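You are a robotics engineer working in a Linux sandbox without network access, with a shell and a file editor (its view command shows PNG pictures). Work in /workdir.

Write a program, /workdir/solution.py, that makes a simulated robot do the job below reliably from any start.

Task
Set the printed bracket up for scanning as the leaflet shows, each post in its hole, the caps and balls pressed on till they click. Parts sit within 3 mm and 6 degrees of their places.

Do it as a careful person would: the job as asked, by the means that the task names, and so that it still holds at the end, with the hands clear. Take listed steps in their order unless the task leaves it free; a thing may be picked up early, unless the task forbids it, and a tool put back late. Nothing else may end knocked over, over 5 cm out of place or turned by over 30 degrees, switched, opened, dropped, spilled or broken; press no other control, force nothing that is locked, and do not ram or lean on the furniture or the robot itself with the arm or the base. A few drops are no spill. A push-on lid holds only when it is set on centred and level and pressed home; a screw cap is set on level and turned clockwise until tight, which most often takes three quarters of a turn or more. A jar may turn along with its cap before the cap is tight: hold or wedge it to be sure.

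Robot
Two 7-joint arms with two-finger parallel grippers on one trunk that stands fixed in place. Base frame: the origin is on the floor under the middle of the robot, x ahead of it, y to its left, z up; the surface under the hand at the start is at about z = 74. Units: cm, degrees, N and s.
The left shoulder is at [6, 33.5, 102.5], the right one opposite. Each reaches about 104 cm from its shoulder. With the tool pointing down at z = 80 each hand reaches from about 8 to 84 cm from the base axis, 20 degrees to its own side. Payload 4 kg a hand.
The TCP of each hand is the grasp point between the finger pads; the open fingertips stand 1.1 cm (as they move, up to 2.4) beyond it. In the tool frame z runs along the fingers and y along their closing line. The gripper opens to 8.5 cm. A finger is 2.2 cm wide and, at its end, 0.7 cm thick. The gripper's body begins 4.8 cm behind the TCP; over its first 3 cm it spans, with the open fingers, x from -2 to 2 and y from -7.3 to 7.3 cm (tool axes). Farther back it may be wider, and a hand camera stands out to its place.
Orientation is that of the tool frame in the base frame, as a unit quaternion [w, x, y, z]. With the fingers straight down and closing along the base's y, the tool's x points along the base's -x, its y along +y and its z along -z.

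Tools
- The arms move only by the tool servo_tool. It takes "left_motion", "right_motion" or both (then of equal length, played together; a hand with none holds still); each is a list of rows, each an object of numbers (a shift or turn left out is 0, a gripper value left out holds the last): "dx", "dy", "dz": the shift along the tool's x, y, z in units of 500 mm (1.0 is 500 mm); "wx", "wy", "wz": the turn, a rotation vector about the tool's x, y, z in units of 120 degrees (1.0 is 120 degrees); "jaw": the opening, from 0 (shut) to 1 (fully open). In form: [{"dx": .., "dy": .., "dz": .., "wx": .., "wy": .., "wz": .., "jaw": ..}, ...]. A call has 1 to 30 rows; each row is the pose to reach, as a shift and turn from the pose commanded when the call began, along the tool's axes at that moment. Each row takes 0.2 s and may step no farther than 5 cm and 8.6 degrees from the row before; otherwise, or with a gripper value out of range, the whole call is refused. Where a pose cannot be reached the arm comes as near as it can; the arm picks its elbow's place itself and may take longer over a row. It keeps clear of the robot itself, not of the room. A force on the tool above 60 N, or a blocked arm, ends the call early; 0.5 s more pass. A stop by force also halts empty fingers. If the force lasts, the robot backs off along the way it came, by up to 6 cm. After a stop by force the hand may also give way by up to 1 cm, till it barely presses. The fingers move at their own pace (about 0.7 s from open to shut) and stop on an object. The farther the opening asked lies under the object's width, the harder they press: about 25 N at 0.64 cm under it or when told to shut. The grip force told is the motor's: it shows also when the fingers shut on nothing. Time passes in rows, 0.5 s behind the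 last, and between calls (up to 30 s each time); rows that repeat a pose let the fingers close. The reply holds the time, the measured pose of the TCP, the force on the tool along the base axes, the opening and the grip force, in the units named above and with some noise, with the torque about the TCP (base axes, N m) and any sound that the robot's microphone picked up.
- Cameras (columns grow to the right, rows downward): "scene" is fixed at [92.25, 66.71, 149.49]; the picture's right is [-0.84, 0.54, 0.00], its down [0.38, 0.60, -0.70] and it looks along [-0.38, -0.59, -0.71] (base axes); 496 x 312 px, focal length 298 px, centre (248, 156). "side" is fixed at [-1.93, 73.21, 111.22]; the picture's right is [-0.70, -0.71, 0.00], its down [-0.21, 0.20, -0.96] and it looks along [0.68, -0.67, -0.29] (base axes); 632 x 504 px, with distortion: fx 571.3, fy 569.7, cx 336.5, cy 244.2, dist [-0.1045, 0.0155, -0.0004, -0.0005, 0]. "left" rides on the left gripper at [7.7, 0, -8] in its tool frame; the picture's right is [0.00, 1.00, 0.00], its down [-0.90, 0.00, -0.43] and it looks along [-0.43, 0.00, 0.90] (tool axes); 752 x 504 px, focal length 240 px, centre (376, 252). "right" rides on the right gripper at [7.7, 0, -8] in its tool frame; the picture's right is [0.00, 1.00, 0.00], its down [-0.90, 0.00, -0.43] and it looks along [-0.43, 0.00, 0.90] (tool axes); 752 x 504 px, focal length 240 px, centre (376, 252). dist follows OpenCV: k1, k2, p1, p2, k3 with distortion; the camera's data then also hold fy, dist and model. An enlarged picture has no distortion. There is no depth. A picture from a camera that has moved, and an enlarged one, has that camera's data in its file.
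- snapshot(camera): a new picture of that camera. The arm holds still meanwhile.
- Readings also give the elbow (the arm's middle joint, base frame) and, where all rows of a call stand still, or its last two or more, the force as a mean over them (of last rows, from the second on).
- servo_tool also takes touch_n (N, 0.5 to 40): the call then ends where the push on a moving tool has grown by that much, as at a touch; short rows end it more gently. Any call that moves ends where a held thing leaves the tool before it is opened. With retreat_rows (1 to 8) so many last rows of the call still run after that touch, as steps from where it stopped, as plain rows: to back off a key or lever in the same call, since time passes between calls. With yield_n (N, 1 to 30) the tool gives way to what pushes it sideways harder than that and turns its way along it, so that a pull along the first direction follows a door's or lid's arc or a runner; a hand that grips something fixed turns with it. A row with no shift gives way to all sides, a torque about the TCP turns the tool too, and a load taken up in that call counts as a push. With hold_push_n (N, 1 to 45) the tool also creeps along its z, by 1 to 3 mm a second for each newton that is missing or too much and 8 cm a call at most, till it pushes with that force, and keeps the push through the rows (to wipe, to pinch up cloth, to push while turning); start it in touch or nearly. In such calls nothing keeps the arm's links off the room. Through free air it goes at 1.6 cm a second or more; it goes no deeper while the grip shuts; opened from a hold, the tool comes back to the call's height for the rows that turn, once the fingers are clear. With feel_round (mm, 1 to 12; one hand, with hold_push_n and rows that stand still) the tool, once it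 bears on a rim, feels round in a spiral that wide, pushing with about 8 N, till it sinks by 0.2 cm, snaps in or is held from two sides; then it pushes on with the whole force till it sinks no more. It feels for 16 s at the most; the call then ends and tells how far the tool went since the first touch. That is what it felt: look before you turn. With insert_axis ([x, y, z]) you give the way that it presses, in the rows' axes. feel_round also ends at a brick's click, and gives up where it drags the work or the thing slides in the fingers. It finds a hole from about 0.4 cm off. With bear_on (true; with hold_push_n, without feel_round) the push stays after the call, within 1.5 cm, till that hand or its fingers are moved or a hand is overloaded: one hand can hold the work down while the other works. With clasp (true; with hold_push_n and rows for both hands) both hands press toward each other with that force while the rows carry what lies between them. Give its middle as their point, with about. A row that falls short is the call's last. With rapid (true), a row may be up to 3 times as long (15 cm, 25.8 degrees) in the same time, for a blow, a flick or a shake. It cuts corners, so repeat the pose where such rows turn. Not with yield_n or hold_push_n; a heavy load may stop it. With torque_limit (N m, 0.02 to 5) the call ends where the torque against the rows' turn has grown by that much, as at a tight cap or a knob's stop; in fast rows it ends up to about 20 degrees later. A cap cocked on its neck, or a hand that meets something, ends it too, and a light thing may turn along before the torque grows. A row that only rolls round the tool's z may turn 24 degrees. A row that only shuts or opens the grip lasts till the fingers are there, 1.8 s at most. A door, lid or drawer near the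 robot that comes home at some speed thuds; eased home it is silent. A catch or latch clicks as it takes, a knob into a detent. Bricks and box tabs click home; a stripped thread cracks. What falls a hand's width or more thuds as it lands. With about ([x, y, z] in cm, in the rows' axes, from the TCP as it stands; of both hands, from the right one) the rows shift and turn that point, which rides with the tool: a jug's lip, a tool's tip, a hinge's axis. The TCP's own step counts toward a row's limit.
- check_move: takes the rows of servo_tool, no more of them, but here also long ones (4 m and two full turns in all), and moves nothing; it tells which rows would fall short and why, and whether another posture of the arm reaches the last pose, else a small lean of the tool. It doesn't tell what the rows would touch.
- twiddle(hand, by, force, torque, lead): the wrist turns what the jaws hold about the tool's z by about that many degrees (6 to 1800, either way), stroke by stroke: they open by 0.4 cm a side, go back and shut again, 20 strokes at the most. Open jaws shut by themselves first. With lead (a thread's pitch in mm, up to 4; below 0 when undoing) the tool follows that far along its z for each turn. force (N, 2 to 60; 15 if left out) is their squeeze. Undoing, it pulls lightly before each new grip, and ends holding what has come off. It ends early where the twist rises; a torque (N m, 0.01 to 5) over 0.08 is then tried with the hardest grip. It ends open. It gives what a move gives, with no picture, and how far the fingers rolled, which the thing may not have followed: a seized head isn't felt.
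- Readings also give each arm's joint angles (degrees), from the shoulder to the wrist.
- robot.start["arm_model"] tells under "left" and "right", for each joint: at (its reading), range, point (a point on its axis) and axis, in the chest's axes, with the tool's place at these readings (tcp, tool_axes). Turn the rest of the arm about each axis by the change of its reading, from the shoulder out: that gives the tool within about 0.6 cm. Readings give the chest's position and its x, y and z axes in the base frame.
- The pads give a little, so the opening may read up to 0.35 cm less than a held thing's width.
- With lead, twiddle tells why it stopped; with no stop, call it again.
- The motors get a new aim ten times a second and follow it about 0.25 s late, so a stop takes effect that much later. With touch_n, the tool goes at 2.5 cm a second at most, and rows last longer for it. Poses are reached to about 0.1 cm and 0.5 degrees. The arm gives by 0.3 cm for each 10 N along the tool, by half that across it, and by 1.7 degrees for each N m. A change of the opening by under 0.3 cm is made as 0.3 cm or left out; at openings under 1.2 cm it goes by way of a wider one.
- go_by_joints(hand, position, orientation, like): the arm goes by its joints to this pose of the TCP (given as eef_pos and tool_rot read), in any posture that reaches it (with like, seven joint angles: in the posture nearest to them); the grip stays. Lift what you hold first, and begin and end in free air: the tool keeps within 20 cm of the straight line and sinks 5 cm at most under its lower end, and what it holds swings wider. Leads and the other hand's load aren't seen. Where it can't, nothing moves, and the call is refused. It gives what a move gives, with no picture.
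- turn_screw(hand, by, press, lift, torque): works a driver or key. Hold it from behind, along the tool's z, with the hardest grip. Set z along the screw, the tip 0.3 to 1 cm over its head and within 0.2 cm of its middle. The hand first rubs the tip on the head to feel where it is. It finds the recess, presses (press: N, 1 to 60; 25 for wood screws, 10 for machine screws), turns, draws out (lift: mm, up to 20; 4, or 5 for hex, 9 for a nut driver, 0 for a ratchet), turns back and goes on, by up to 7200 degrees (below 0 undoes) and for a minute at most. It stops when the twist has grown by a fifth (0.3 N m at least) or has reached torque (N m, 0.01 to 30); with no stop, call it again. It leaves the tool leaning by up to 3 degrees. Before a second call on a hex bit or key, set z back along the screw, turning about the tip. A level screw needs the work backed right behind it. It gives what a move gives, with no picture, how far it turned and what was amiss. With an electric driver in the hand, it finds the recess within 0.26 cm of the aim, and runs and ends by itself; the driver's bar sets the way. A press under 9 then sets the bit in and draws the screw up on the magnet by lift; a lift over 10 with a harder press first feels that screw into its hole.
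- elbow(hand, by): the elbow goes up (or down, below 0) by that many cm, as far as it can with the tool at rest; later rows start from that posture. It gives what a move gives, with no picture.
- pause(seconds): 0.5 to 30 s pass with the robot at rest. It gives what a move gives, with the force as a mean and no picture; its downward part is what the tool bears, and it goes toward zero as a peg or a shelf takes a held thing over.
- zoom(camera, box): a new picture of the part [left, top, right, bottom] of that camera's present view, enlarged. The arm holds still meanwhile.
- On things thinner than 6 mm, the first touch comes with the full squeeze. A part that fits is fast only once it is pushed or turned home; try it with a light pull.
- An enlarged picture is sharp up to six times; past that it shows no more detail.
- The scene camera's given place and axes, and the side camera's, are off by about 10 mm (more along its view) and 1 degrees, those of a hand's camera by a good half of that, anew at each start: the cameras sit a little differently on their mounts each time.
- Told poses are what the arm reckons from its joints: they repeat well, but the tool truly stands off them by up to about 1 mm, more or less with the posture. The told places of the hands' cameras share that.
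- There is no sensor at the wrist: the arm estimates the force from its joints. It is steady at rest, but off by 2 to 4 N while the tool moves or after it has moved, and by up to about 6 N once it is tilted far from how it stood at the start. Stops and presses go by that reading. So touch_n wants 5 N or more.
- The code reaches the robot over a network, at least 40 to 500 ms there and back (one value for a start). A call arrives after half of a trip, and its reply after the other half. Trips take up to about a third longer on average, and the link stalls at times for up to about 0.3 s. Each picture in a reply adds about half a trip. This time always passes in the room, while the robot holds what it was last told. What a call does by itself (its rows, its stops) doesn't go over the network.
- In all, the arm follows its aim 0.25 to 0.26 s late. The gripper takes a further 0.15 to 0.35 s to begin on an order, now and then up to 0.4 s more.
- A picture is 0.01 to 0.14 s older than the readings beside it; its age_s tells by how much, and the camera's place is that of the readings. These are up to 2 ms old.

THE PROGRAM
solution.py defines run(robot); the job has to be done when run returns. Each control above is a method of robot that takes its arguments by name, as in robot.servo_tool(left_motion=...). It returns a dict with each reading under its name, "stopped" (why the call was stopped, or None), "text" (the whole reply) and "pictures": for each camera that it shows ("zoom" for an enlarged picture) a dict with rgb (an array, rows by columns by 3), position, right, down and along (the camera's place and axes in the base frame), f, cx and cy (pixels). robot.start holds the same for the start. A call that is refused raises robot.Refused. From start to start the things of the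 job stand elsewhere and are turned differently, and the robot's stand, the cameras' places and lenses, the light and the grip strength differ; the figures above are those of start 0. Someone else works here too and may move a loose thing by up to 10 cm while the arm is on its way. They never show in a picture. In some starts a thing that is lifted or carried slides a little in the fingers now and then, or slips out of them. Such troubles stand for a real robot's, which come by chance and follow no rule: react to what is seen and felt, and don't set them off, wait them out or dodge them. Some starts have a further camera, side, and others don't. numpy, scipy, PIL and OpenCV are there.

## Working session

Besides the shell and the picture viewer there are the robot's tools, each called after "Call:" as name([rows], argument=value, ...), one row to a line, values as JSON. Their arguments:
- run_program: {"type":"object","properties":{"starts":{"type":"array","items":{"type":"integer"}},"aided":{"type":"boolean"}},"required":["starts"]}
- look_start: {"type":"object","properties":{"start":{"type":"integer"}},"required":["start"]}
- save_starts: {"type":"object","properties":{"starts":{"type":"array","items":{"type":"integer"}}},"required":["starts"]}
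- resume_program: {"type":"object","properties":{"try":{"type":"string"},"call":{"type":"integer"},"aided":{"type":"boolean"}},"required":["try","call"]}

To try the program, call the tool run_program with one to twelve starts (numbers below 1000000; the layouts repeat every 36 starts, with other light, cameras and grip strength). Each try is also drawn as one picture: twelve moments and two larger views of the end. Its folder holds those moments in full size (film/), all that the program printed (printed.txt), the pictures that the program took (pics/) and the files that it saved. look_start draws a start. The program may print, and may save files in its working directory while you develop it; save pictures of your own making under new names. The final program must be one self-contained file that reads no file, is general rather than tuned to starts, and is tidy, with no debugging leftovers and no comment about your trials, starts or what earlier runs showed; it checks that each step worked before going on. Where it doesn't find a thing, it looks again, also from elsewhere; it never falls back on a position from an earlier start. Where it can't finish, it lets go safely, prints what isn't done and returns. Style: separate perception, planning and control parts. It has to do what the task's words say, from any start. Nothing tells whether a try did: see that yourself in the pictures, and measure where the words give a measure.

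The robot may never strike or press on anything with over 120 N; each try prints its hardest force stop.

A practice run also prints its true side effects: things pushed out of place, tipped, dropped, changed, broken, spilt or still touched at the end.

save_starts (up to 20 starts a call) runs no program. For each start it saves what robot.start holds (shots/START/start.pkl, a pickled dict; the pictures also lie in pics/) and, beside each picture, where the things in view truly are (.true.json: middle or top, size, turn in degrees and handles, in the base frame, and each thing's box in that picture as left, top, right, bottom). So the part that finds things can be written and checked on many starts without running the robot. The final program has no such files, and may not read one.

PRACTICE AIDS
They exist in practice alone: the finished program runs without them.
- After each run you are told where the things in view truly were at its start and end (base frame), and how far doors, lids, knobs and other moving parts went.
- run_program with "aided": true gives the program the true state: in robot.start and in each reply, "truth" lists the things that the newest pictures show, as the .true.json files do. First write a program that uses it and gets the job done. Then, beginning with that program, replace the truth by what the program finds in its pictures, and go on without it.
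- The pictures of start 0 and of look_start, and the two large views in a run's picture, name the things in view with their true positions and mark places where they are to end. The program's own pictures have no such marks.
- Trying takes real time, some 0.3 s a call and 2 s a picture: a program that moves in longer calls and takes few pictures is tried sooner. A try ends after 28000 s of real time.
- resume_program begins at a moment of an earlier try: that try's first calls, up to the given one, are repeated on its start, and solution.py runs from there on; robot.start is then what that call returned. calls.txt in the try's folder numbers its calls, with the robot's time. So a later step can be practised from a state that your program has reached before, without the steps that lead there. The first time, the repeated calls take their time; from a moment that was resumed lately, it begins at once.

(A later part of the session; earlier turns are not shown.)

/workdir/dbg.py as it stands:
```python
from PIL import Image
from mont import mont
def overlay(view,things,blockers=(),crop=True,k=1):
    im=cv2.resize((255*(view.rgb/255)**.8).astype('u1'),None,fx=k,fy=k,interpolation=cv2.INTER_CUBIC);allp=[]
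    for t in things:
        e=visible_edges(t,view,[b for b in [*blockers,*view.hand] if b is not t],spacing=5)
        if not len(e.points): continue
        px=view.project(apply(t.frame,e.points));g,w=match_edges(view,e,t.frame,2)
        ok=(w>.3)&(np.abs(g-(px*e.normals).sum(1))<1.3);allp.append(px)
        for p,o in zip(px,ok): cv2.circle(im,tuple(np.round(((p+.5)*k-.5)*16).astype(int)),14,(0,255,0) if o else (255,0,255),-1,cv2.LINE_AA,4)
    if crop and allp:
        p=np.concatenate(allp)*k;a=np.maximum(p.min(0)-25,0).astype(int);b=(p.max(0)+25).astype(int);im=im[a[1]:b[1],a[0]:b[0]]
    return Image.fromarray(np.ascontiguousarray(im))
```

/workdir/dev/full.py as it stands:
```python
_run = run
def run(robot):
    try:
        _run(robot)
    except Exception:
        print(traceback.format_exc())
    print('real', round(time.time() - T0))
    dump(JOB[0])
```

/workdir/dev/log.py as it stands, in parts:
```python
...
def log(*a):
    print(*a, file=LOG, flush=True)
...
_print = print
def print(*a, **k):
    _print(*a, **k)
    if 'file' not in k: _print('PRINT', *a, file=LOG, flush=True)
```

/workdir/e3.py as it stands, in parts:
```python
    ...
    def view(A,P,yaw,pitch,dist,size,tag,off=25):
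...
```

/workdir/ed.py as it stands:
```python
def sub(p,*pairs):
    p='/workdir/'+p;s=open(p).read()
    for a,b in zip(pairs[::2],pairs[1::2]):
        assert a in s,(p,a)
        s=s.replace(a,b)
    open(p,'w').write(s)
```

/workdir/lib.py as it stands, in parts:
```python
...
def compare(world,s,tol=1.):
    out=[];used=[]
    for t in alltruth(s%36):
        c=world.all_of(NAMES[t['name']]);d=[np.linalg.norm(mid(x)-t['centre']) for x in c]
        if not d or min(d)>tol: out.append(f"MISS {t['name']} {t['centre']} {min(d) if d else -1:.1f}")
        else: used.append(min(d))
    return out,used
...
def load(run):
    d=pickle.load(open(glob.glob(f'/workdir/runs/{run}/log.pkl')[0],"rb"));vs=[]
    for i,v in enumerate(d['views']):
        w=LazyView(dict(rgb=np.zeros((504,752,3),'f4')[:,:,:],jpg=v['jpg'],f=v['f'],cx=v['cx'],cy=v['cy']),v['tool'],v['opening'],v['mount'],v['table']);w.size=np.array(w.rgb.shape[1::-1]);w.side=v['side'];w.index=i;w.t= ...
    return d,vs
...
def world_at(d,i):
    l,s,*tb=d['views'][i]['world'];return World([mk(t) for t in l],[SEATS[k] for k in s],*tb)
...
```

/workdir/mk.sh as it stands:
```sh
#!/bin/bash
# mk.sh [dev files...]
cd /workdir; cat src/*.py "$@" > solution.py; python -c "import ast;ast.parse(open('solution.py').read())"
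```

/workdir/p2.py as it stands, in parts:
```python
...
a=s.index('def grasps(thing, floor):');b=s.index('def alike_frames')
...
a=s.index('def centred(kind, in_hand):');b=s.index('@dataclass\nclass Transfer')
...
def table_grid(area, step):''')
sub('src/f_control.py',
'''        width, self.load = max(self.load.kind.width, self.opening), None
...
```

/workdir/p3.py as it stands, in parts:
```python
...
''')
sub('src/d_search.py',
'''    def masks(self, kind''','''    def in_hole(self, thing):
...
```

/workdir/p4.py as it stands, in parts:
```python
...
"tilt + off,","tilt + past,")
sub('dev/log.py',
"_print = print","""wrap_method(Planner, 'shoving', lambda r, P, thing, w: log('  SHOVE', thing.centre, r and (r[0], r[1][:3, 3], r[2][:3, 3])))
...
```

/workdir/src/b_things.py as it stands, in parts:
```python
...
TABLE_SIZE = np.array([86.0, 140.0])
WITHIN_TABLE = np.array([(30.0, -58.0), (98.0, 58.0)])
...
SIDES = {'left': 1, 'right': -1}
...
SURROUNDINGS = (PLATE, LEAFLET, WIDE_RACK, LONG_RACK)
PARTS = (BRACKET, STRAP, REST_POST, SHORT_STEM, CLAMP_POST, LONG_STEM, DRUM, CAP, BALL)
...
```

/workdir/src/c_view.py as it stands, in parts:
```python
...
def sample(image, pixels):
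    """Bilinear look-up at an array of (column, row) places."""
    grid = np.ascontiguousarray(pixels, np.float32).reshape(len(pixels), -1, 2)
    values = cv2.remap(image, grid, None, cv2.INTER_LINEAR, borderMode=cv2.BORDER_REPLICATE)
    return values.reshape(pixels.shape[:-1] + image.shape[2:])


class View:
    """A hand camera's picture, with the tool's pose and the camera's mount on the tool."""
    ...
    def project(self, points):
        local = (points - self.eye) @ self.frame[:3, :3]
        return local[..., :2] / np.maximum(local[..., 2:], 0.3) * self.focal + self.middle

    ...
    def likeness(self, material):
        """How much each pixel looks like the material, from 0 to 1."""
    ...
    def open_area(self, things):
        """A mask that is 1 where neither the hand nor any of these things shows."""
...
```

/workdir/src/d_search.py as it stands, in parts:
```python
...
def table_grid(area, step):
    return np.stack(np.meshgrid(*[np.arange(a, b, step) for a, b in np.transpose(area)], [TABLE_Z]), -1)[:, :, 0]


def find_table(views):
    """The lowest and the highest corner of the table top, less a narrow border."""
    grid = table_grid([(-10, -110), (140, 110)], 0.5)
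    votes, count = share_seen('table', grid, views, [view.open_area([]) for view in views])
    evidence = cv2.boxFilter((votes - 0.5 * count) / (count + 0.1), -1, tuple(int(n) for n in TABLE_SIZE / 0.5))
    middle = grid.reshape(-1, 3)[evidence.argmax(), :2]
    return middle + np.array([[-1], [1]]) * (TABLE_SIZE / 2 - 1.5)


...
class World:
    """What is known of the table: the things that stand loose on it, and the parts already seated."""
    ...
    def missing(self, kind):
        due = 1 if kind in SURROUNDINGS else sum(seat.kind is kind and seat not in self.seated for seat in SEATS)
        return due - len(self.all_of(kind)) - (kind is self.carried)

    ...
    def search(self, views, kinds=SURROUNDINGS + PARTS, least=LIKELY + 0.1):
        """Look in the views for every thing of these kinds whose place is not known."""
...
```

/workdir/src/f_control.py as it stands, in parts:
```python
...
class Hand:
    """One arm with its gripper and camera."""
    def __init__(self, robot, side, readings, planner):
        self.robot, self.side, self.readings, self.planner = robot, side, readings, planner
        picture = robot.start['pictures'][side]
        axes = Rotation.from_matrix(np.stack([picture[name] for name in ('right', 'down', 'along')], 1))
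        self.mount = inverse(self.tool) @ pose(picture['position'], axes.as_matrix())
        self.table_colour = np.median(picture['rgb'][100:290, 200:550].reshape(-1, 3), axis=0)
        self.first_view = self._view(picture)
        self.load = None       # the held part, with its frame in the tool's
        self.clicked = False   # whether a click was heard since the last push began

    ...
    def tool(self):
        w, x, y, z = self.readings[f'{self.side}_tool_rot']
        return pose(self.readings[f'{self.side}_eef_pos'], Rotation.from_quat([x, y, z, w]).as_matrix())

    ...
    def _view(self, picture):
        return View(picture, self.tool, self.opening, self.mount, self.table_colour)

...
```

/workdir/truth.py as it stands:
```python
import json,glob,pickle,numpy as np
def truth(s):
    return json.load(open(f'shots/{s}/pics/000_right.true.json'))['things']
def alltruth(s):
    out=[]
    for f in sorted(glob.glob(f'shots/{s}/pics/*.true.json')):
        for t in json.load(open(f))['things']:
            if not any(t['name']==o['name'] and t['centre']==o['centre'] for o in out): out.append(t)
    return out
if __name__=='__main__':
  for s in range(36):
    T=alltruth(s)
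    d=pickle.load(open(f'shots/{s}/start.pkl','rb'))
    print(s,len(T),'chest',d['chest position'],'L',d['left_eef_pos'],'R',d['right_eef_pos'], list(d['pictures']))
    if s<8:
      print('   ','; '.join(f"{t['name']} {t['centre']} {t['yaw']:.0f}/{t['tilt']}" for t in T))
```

View /workdir/v/a.png

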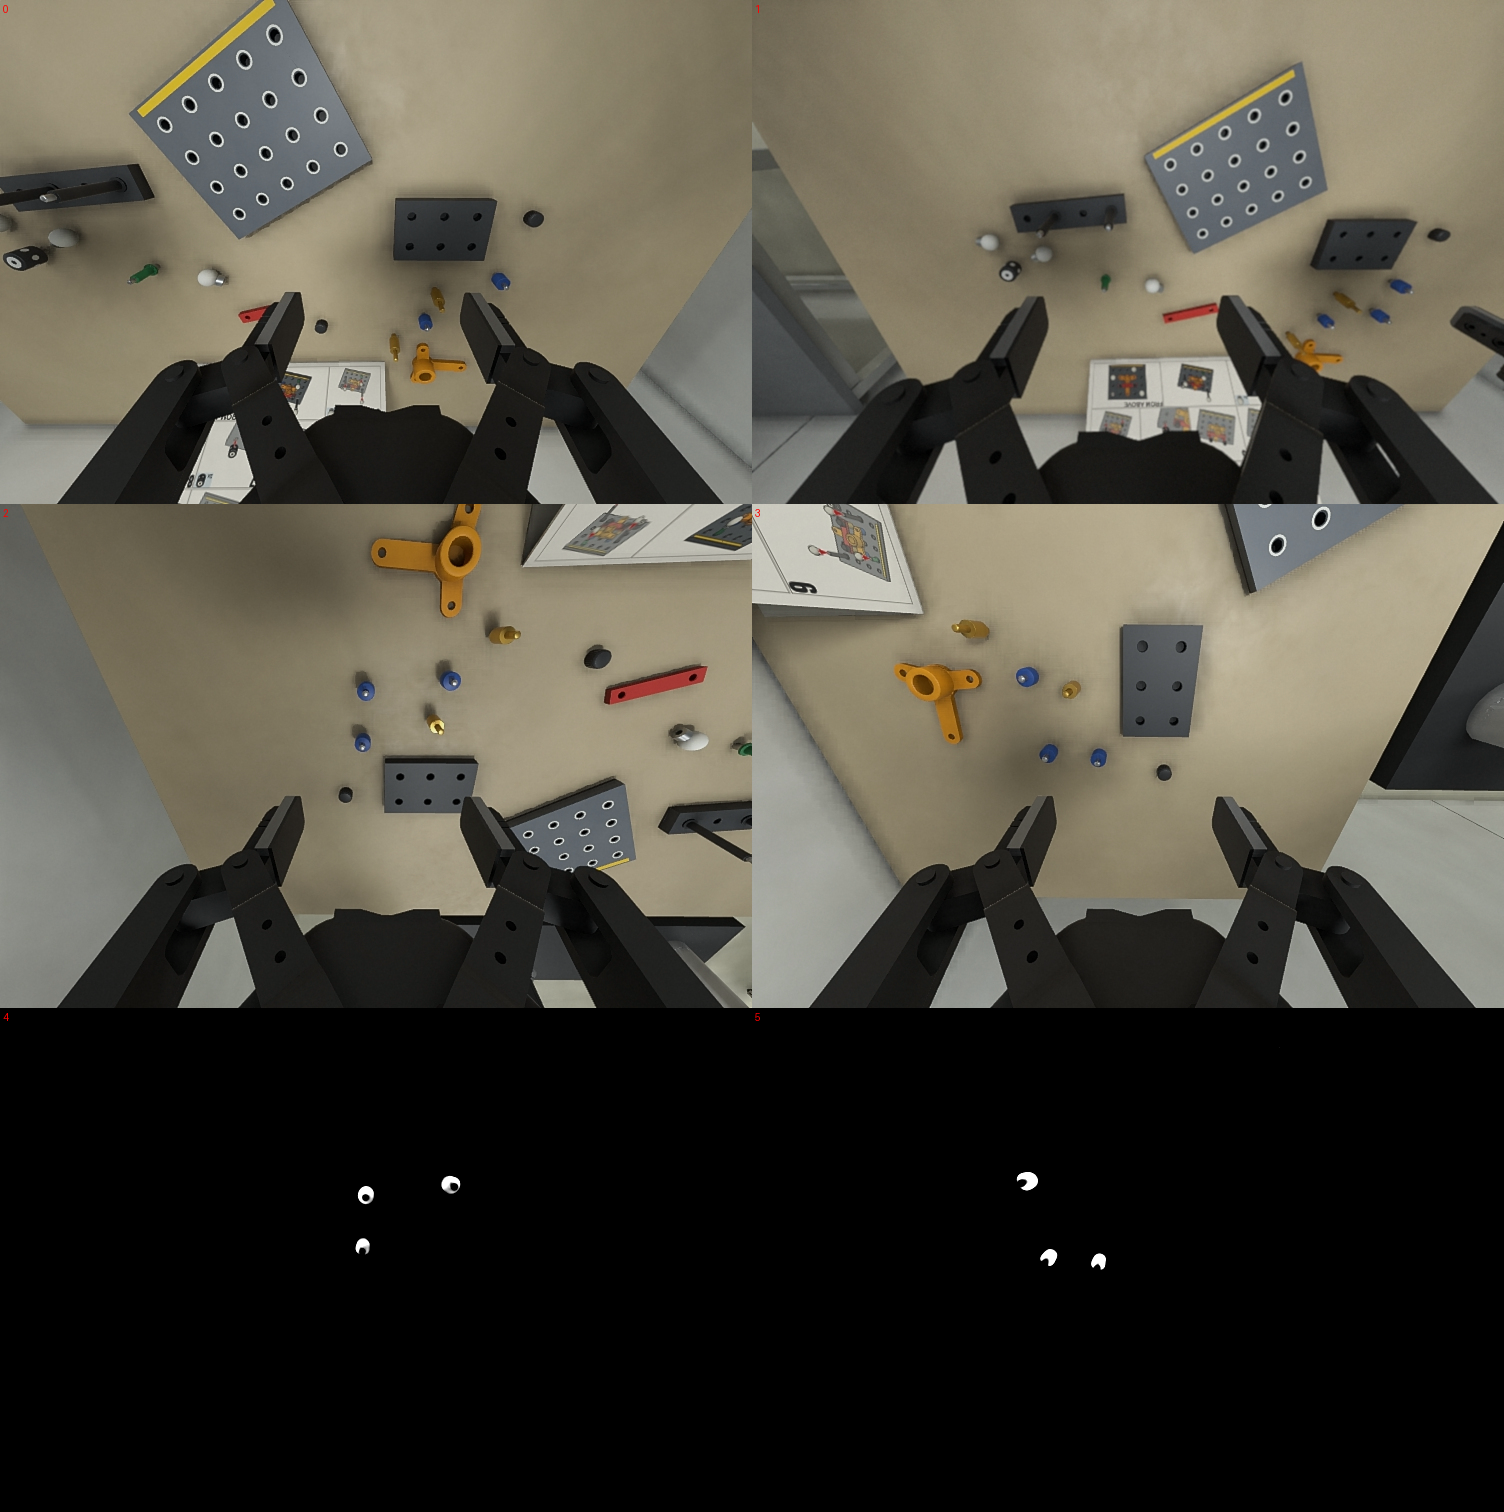

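```bash
cd /workdir && ls shots | wc -l && cat > p5.py <<'E'
from ed import sub
sub('src/f_control.py',
'''        self.table_colour = np.median(picture['rgb'][100:290, 200:550].reshape(-1, 3), axis=0)
        self.first_view = self._view(picture)
''','''        self.table_colour = find_table_colour(View(picture, self.tool, self.opening, self.mount, None))
        self.first_view = self._view(picture)
''')
sub('src/d_search.py',
'''def find_table(views):''','''def find_table_colour(view):
    """The colour of the bare table: the commonest hue over its area, at the usual lightness."""
    pixels = view.project(table_grid(WITHIN_TABLE, 1.0))
    colours = np.log(sample(view.smooth, pixels)[sample(view.open_area([]), pixels) > 0.9] + 1)
    hues = colours[:, [0, 2]] - colours[:, [1]]
    alike = max(KDTree(hues).query_ball_point(hues[::10], 0.04), key=len)
    return np.exp(np.median(colours[alike], axis=0))


def find_table(views):''')
E
python p5.py; cat > t.py <<'E'
from lib import *
rows=[]
for f in sorted(glob.glob('shots/*/start.pkl'),key=lambda f:int(f.split('/')[1])):
    st=pickle.load(open(f,'rb'))
    class R: start=st
    out=[]
    for side in SIDES:
        h=Hand(R,side,dict(st),None);old=np.median(st['pictures'][side]['rgb'][100:290,200:550].reshape(-1,3),axis=0);n=h.table_colour
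        px=h.first_view.project(table_grid(WITHIN_TABLE,1.));m=sample(h.first_view.open_area([]),px)>.9
        out+=[np.log(n[1]/old[1]),np.log(n[0]/n[1]*old[1]/old[0]),np.log(n[2]/n[1]*old[1]/old[2]),sample(h.first_view.likeness('table'),px)[m].mean()]
    rows.append(out)
    if max(abs(out[i]) for i in (1,2,5,6))>.015: print(f,np.round(out,2))
rows=np.array(rows);print(len(rows),rows.mean(0),rows.min(0),rows.max(0))
E
python t.py
```

```text
36
shots/2/start.pkl [ 0.03  0.   -0.02  0.79 -0.05  0.01 -0.03  0.78]
shots/3/start.pkl [ 0.06 -0.   -0.04  0.82  0.02  0.   -0.01  0.75]
shots/4/start.pkl [ 0.   -0.   -0.    0.77 -0.05  0.01 -0.02  0.85]
shots/5/start.pkl [-0.01  0.01 -0.03  0.81 -0.06  0.   -0.02  0.72]
shots/7/start.pkl [-0.05  0.01 -0.02  0.84 -0.08  0.   -0.01  0.8 ]
shots/10/start.pkl [ 0.05 -0.   -0.02  0.8   0.06 -0.   -0.04  0.76]
shots/11/start.pkl [ 0.03 -0.01 -0.    0.78  0.09 -0.01 -0.04  0.79]
shots/13/start.pkl [ 0.04  0.   -0.02  0.81  0.14 -0.01 -0.09  0.78]
shots/16/start.pkl [ 0.17 -0.01 -0.08  0.8   0.01 -0.   -0.    0.79]
shots/18/start.pkl [-0.   -0.01  0.01  0.81 -0.04 -0.01 -0.02  0.83]
shots/19/start.pkl [ 0.05  0.   -0.12  0.77  0.03  0.   -0.08  0.78]
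shots/25/start.pkl [-0.08 -0.03 -0.01  0.75 -0.07  0.01  0.    0.76]
shots/29/start.pkl [-0.01  0.   -0.02  0.81  0.   -0.   -0.    0.76]
shots/32/start.pkl [ 0.01  0.01 -0.05  0.74  0.06 -0.   -0.04  0.77]
shots/34/start.pkl [-0.06  0.   -0.02  0.79 -0.03  0.   -0.01  0.77]
36 [ 0.02 -0.   -0.01  0.8  -0.01  0.   -0.02  0.79] [-0.08 -0.03 -0.12  0.74 -0.08 -0.01 -0.09  0.72] [0.17 0.01 0.01 0.85 0.14 0.01 0.   0.85]
```

```bash
cd /workdir && python - <<'E'
from ed import sub
sub('src/d_search.py',"""    middle = grid.reshape(-1, 3)[evidence.argmax(), :2]
""","""    middle = np.clip(grid.reshape(-1, 3)[evidence.argmax(), :2],
                     WITHIN_TABLE[1] - TABLE_SIZE / 2, WITHIN_TABLE[0] + TABLE_SIZE / 2)
""")
E
cat > t.py <<'E'
from lib import *
for r in sys.argv[1:]:
    d,vs=load(r);s=int(r.split('start')[1]);vs=vs[:12]
    col={v.side:find_table_colour(v) for v in vs[:2]}
    for v in vs: v.__dict__['rgb']=cv2.imdecode(v.jpg,1).astype('f4');v.table_colour=col[v.side];v.frame=v.tool@d['mounts'][v.side]
    W=World([world_at(d,12).plate],table=find_table(vs));W.search(vs);o,u=compare(W,s)
    print(r,W.table.ravel(),o,f'{max(u):.2f}',[k.name for k in SURROUNDINGS+PARTS if W.missing(k)],flush=True)
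E
python t.py 016_start19 016_start16 015_start13 016_start20
```

```text
016_start19 [ 21.  -63.5 104.   73.5] [] 0.21 []
016_start16 [ 26.  -68.5 109.   68.5] [] 0.24 []
015_start13 [ 26.  -73.5 109.   63.5] [] 0.18 []
016_start20 [ 26.  -58.5 109.   78.5] [] 0.15 []
```

```bash
cd /workdir && python - <<'E'
from ed import sub
sub('dev/log.py',"    if 'file' not in k: _print('PRINT'","    if 'file' not in k: _print('PRINT'",
"    _print(*a, **k)\n","    if 'file' in k or not str(a[0]).startswith(('Not done', 'Setback')): _print(*a, **k)\n")
E
./mk.sh dev/log.py dev/drop.py dev/full.py
```

```text
(no output)
```

Call:
run_program(starts=[15,16,17,18,19,20])

```text
start 15: the program ran to its end; ended at 835 s after 310 calls; force stops 0; side effects: none; picture: runs/017_start15/film.png
truly, at the start (base frame, cm): hole plate middle [64.0, 4.7, 75.0], turned -93.0 degrees; rest post middle [65.3, 47.2, 76.1], turned -18.0 degrees; rest post middle [47.8, 23.1, 76.1], turned -68.0 degrees; rest post middle [47.0, 39.5, 76.1], turned -10.0 degrees; clamp post middle [50.1, 1.4, 76.9], turned 5.0 degrees; clamp post middle [78.7, 38.0, 76.9], turned 56.0 degrees; printed bracket middle [69.6, 26.1, 75.7], turned -106.0 degrees; clamp strap middle [74.7, -16.2, 74.5], turned -145.0 degrees; long stem middle [53.1, -17.9, 79.2], turned -88.0 degrees; long stem middle [53.4, -27.0, 79.2], turned -88.0 degrees; short stem middle [59.9, -29.8, 76.5], turned 16.0 degrees; target drum middle [65.7, -23.5, 75.9], turned -89.0 degrees; clamp cap middle [59.1, 41.4, 74.8], turned 168.0 degrees; clamp cap middle [81.1, 43.4, 74.8], turned -5.0 degrees; reference ball middle [36.1, -18.1, 75.3], turned -161.0 degrees; reference ball middle [77.8, -0.4, 75.3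], turned 159.0 degrees
truly, at the end (base frame, cm): hole plate middle [64.0, 4.7, 75.0], turned -93.0 degrees; rest post middle [70.3, 4.5, 76.9], turned -66.0 degrees; rest post middle [61.7, 0.6, 76.9], turned -147.0 degrees; rest post middle [62.1, 9.0, 76.9], turned -73.0 degrees; clamp post middle [81.3, -6.6, 74.9], turned -177.0 degrees; clamp post middle [66.3, 8.8, 77.7], turned 38.0 degrees; printed bracket middle [69.6, 26.0, 75.7], turned -106.0 degrees; clamp strap middle [74.7, -16.2, 74.5], turned -145.0 degrees; long stem middle [53.1, -17.9, 79.2], turned -88.0 degrees; long stem middle [53.4, -27.0, 79.2], turned -88.0 degrees; short stem middle [59.9, -29.8, 76.5], turned 16.0 degrees; target drum middle [65.7, -23.5, 75.9], turned -89.0 degrees; clamp cap middle [59.1, 41.4, 74.8], turned 168.0 degrees; clamp cap middle [81.1, 43.4, 74.8], turned -5.0 degrees; reference ball middle [36.1, -18.1, 75.3], turned -161.0 degrees; reference ball middle [77.8, -0.4, 75.3], turned 159.0 degrees
FAILED 4 clamp post
4 of 16 parts are on their seats.
real 1142

start 16: the program ran to its end; ended at 2684 s after 860 calls; force stops 0; side effects: none; picture: runs/017_start16/film.png
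truly, at the start (base frame, cm): hole plate middle [46.8, 3.8, 75.0], turned 14.0 degrees; rest post middle [67.1, 13.6, 76.1], turned 7.0 degrees; rest post middle [70.4, 7.5, 76.1], turned -113.0 degrees; rest post middle [79.8, 0.3, 76.1], turned 31.0 degrees; clamp post middle [73.5, 32.8, 76.9], turned 76.0 degrees; clamp post middle [69.1, -3.0, 76.9], turned 180.0 degrees; printed bracket middle [43.2, 30.8, 75.7], turned 76.0 degrees; clamp strap middle [68.4, -16.3, 74.5], turned -8.0 degrees; long stem middle [54.7, -22.4, 79.2], turned -88.0 degrees; long stem middle [55.0, -31.6, 79.2], turned -88.0 degrees; short stem middle [79.2, -5.1, 76.5], turned -35.0 degrees; target drum middle [46.0, -33.4, 75.9], turned -117.0 degrees; clamp cap middle [67.6, 47.3, 74.8], turned -66.0 degrees; clamp cap middle [74.0, 2.3, 74.8], turned -4.0 degrees; reference ball middle [73.6, -32.4, 75.3], turned -41.0 degrees; reference ball middle [54.1, -13.8, 75.3], turned -44.0 degrees
truly, at the end (base frame, cm): hole plate middle [46.8, 3.8, 75.0], turned 14.0 degrees; rest post middle [45.2, 10.0, 76.9], turned -15.0 degrees; rest post middle [43.2, 0.8, 76.9], turned -128.0 degrees; rest post middle [51.3, 2.8, 76.9], turned -58.0 degrees; clamp post middle [50.3, 6.9, 77.7], turned 85.0 degrees; clamp post middle [42.2, 4.9, 77.7], turned -152.0 degrees; printed bracket middle [46.2, 5.7, 79.5], turned 14.0 degrees; clamp strap middle [46.3, 5.9, 79.1], turned 14.0 degrees; long stem middle [54.7, -22.4, 79.2], turned -88.0 degrees; long stem middle [51.2, 8.7, 76.8], turned 40.0 degrees; short stem middle [44.2, -3.3, 77.3], turned -27.0 degrees; target drum middle [53.4, 12.0, 76.7], turned -110.0 degrees; clamp cap middle [50.3, 6.9, 80.4], turned -130.0 degrees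; clamp cap middle [42.2, 4.9, 80.4], turned -140.0 degrees; reference ball middle [44.2, -3.3, 80.8], turned -28.0 degrees; reference ball middle [62.7, -13.9, 75.3], turned -52.0 degrees
FAILED 11 long stem
FAILED 12 long stem
12 of 16 parts are on their seats.
real 3887

start 17: the program ran to its end; ended at 2717 s after 1060 calls; force stops 0; side effects: none; picture: runs/017_start17/film.png
truly, at the start (base frame, cm): hole plate middle [66.8, -0.3, 75.0], turned -75.0 degrees; rest post middle [66.4, 33.9, 76.1], turned 165.0 degrees; rest post middle [45.7, 11.9, 76.1], turned 47.0 degrees; rest post middle [63.8, 28.0, 75.1], turned -108.0 degrees; clamp post middle [72.3, 39.3, 76.9], turned -31.0 degrees; clamp post middle [51.0, 38.4, 76.9], turned -39.0 degrees; printed bracket middle [70.5, 21.7, 75.7], turned -87.0 degrees; clamp strap middle [40.0, -2.4, 74.5], turned 31.0 degrees; long stem middle [53.7, -19.4, 79.2], turned -76.0 degrees; long stem middle [56.0, -28.3, 79.2], turned -76.0 degrees; short stem middle [66.2, -30.5, 76.5], turned -168.0 degrees; target drum middle [44.4, -26.9, 75.9], turned -135.0 degrees; clamp cap middle [41.6, 21.1, 74.8], turned 126.0 degrees; clamp cap middle [73.7, 45.1, 74.8], turned -94.0 degrees; reference ball middle [72.7, -37.7, 75.3], turned 62.0 degrees; reference ball middle [73.2, -27.8, 75.3], turned -85.0 degrees
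truly, at the end (base frame, cm): hole plate middle [66.8, -0.3, 75.0], turned -75.0 degrees; rest post middle [65.9, -4.9, 76.9], turned 94.0 degrees; rest post middle [63.6, 3.2, 76.9], turned 18.0 degrees; rest post middle [72.9, 1.4, 76.9], turned -147.0 degrees; clamp post middle [69.9, -3.8, 77.7], turned 111.0 degrees; clamp post middle [67.7, 4.3, 77.7], turned -52.0 degrees; printed bracket middle [68.7, 0.3, 79.5], turned -74.0 degrees; clamp strap middle [68.8, 0.3, 79.1], turned 105.0 degrees; long stem middle [67.0, -9.0, 79.4], turned -90.0 degrees; long stem middle [70.6, 9.4, 79.4], turned 166.0 degrees; short stem middle [59.6, 2.1, 77.3], turned -127.0 degrees; target drum middle [75.1, -6.8, 76.7], turned 64.0 degrees; clamp cap middle [69.9, -3.8, 80.4], turned 34.0 degrees; clamp cap middle [67.7, 4.3, 80.4], turned -151.0 degrees; reference ball middle [59.6, 2.1, 80.8], turned 148.0 degrees; reference ball middle [67.0, -9.0, 85.0], turned -44.0 degrees
16 of 16 parts are on their seats.
real 3490

start 18: the program ran to its end; ended at 2855 s after 1054 calls; force stops 0; side effects: none; picture: runs/017_start18/film.png
truly, at the start (base frame, cm): hole plate middle [68.3, 7.8, 75.0], turned -98.0 degrees; rest post middle [79.1, 31.8, 76.1], turned -127.0 degrees; rest post middle [70.0, 35.8, 76.1], turned -101.0 degrees; rest post middle [45.2, 5.6, 76.1], turned -50.0 degrees; clamp post middle [72.3, 25.2, 76.9], turned 97.0 degrees; clamp post middle [45.8, 36.8, 76.9], turned -29.0 degrees; printed bracket middle [42.8, 18.9, 75.7], turned 53.0 degrees; clamp strap middle [48.4, -8.4, 74.5], turned -134.0 degrees; long stem middle [56.3, -19.2, 79.2], turned -92.0 degrees; long stem middle [56.0, -28.4, 79.2], turned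 -92.0 degrees; short stem middle [70.7, -11.6, 76.5], turned -59.0 degrees; target drum middle [76.1, -32.2, 75.9], turned 133.0 degrees; clamp cap middle [84.6, 34.5, 74.8], turned -68.0 degrees; clamp cap middle [58.4, 43.2, 74.8], turned -128.0 degrees; reference ball middle [82.4, -25.0, 75.3], turned -152.0 degrees; reference ball middle [67.0, -34.3, 75.3], turned 84.0 degrees
truly, at the end (base frame, cm): hole plate middle [68.3, 7.8, 75.0], turned -98.0 degrees; rest post middle [74.6, 7.0, 76.9], turned 93.0 degrees; rest post middle [65.7, 3.9, 76.9], turned 108.0 degrees; rest post middle [66.8, 12.2, 76.9], turned -28.0 degrees; clamp post middle [69.9, 3.3, 77.7], turned 178.0 degrees; clamp post middle [71.0, 11.7, 77.7], turned -175.0 degrees; printed bracket middle [70.3, 7.5, 79.5], turned -97.0 degrees; clamp strap middle [70.5, 7.5, 79.1], turned 83.0 degrees; long stem middle [65.2, -0.3, 79.4], turned -176.0 degrees; long stem middle [56.0, -28.4, 79.2], turned -92.0 degrees; short stem middle [62.7, 12.7, 77.3], turned -62.0 degrees; target drum middle [73.5, -1.4, 76.7], turned -121.0 degrees; clamp cap middle [71.0, 11.7, 80.4], turned -46.0 degrees; clamp cap middle [69.9, 3.3, 80.4], turned -71.0 degrees; reference ball middle [65.2, -0.3, 85.0], turned -101.0 degrees; reference ball middle [62.7, 12.7, 80.8], turned -17.0 degrees
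FAILED 12 long stem
14 of 16 parts are on their seats.
real 3679

start 19: the program ran to its end; ended at 1227 s after 489 calls; force stops 0; side effects: none; picture: runs/017_start19/film.png
truly, at the start (base frame, cm): hole plate middle [42.2, 5.5, 75.0], turned -60.0 degrees; rest post middle [70.9, 29.0, 76.1], turned 65.0 degrees; rest post middle [69.7, 39.5, 76.1], turned -21.0 degrees; rest post middle [62.6, 40.1, 76.1], turned 112.0 degrees; clamp post middle [76.0, 23.8, 76.9], turned 170.0 degrees; clamp post middle [65.5, 30.4, 76.9], turned -91.0 degrees; printed bracket middle [83.6, 33.3, 75.7], turned -5.0 degrees; clamp strap middle [70.0, 1.7, 74.5], turned 105.0 degrees; long stem middle [47.9, -13.8, 79.2], turned -85.0 degrees; long stem middle [48.8, -22.9, 79.2], turned -85.0 degrees; short stem middle [61.2, -15.3, 76.5], turned -19.0 degrees; target drum middle [58.7, -32.0, 75.9], turned 124.0 degrees; clamp cap middle [73.3, 10.5, 74.8], turned 123.0 degrees; clamp cap middle [52.7, 43.2, 74.8], turned 110.0 degrees; reference ball middle [62.8, -6.2, 75.3], turned 61.0 degrees; reference ball middle [53.5, -35.2, 75.3], turned -88.0 degrees
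truly, at the end (base frame, cm): hole plate middle [42.2, 5.5, 75.0], turned -60.0 degrees; rest post middle [42.4, 0.8, 76.9], turned -170.0 degrees; rest post middle [47.7, 8.7, 76.9], turned 4.0 degrees; rest post middle [38.2, 8.2, 76.9], turned 66.0 degrees; clamp post middle [41.9, 10.3, 77.7], turned 95.0 degrees; clamp post middle [46.1, 3.0, 77.7], turned 16.0 degrees; printed bracket middle [43.9, 6.5, 79.5], turned -61.0 degrees; clamp strap middle [56.6, 4.5, 76.2], turned -20.0 degrees; long stem middle [47.9, -13.8, 79.2], turned -85.0 degrees; long stem middle [48.8, -22.9, 79.2], turned -85.0 degrees; short stem middle [61.2, -15.3, 76.5], turned -19.0 degrees; target drum middle [58.7, -32.0, 75.9], turned 124.0 degrees; clamp cap middle [73.3, 10.5, 74.8], turned 123.0 degrees; clamp cap middle [52.7, 43.2, 74.8], turned 110.0 degrees; reference ball middle [61.8, -5.6, 75.3], turned 134.0 degrees; reference ball middle [53.5, -35.2, 75.3], turned -88.0 degrees
FAILED 6 strap
6 of 16 parts are on their seats.
real 1659

start 20: the program ran to its end; ended at 1126 s after 378 calls; force stops 0; side effects: sc rest on the floor; picture: runs/017_start20/film.png
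truly, at the start (base frame, cm): hole plate middle [69.3, 8.8, 75.0], turned -104.0 degrees; rest post middle [65.9, 50.7, 76.1], turned -37.0 degrees; rest post middle [85.2, 11.8, 76.1], turned -157.0 degrees; rest post middle [56.4, 24.1, 75.1], turned -19.0 degrees; clamp post middle [74.2, 46.6, 76.9], turned -27.0 degrees; clamp post middle [41.7, 24.4, 76.9], turned -88.0 degrees; printed bracket middle [75.7, 31.6, 75.7], turned 122.0 degrees; clamp strap middle [68.3, -24.3, 74.5], turned 103.0 degrees; long stem middle [57.5, -10.1, 79.2], turned -90.0 degrees; long stem middle [57.5, -19.3, 79.2], turned -90.0 degrees; short stem middle [53.5, -3.4, 76.5], turned -22.0 degrees; target drum middle [77.1, -15.8, 75.9], turned 147.0 degrees; clamp cap middle [68.5, 57.8, 74.8], turned 8.0 degrees; clamp cap middle [84.8, 45.8, 74.8], turned 164.0 degrees; reference ball middle [47.6, 9.5, 75.3], turned -99.0 degrees; reference ball middle [47.9, -7.1, 75.3], turned -64.0 degrees
truly, at the end (base frame, cm): hole plate middle [69.3, 8.8, 75.0], turned -104.0 degrees; rest post middle [68.3, 13.4, 76.9], turned -116.0 degrees; rest post middle [66.2, 5.2, 76.9], turned 143.0 degrees; rest post middle [-295.2, -220.2, 1.1], turned 30.0 degrees; clamp post middle [74.2, 46.6, 76.9], turned -27.0 degrees; clamp post middle [41.7, 24.4, 76.9], turned -88.0 degrees; printed bracket middle [75.7, 31.6, 75.7], turned 122.0 degrees; clamp strap middle [68.3, -24.3, 74.5], turned 103.0 degrees; long stem middle [57.5, -10.1, 79.2], turned -90.0 degrees; long stem middle [57.5, -19.3, 79.2], turned -90.0 degrees; short stem middle [53.5, -3.4, 76.5], turned -22.0 degrees; target drum middle [77.1, -15.8, 75.9], turned 147.0 degrees; clamp cap middle [68.5, 57.8,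 74.8], turned 8.0 degrees; clamp cap middle [84.8, 45.8, 74.8], turned 164.0 degrees; reference ball middle [47.6, 9.5, 75.3], turned -99.0 degrees; reference ball middle [47.9, -7.1, 75.3], turned -64.0 degrees
FAILED 2 rest post
2 of 16 parts are on their seats.
real 1246
```

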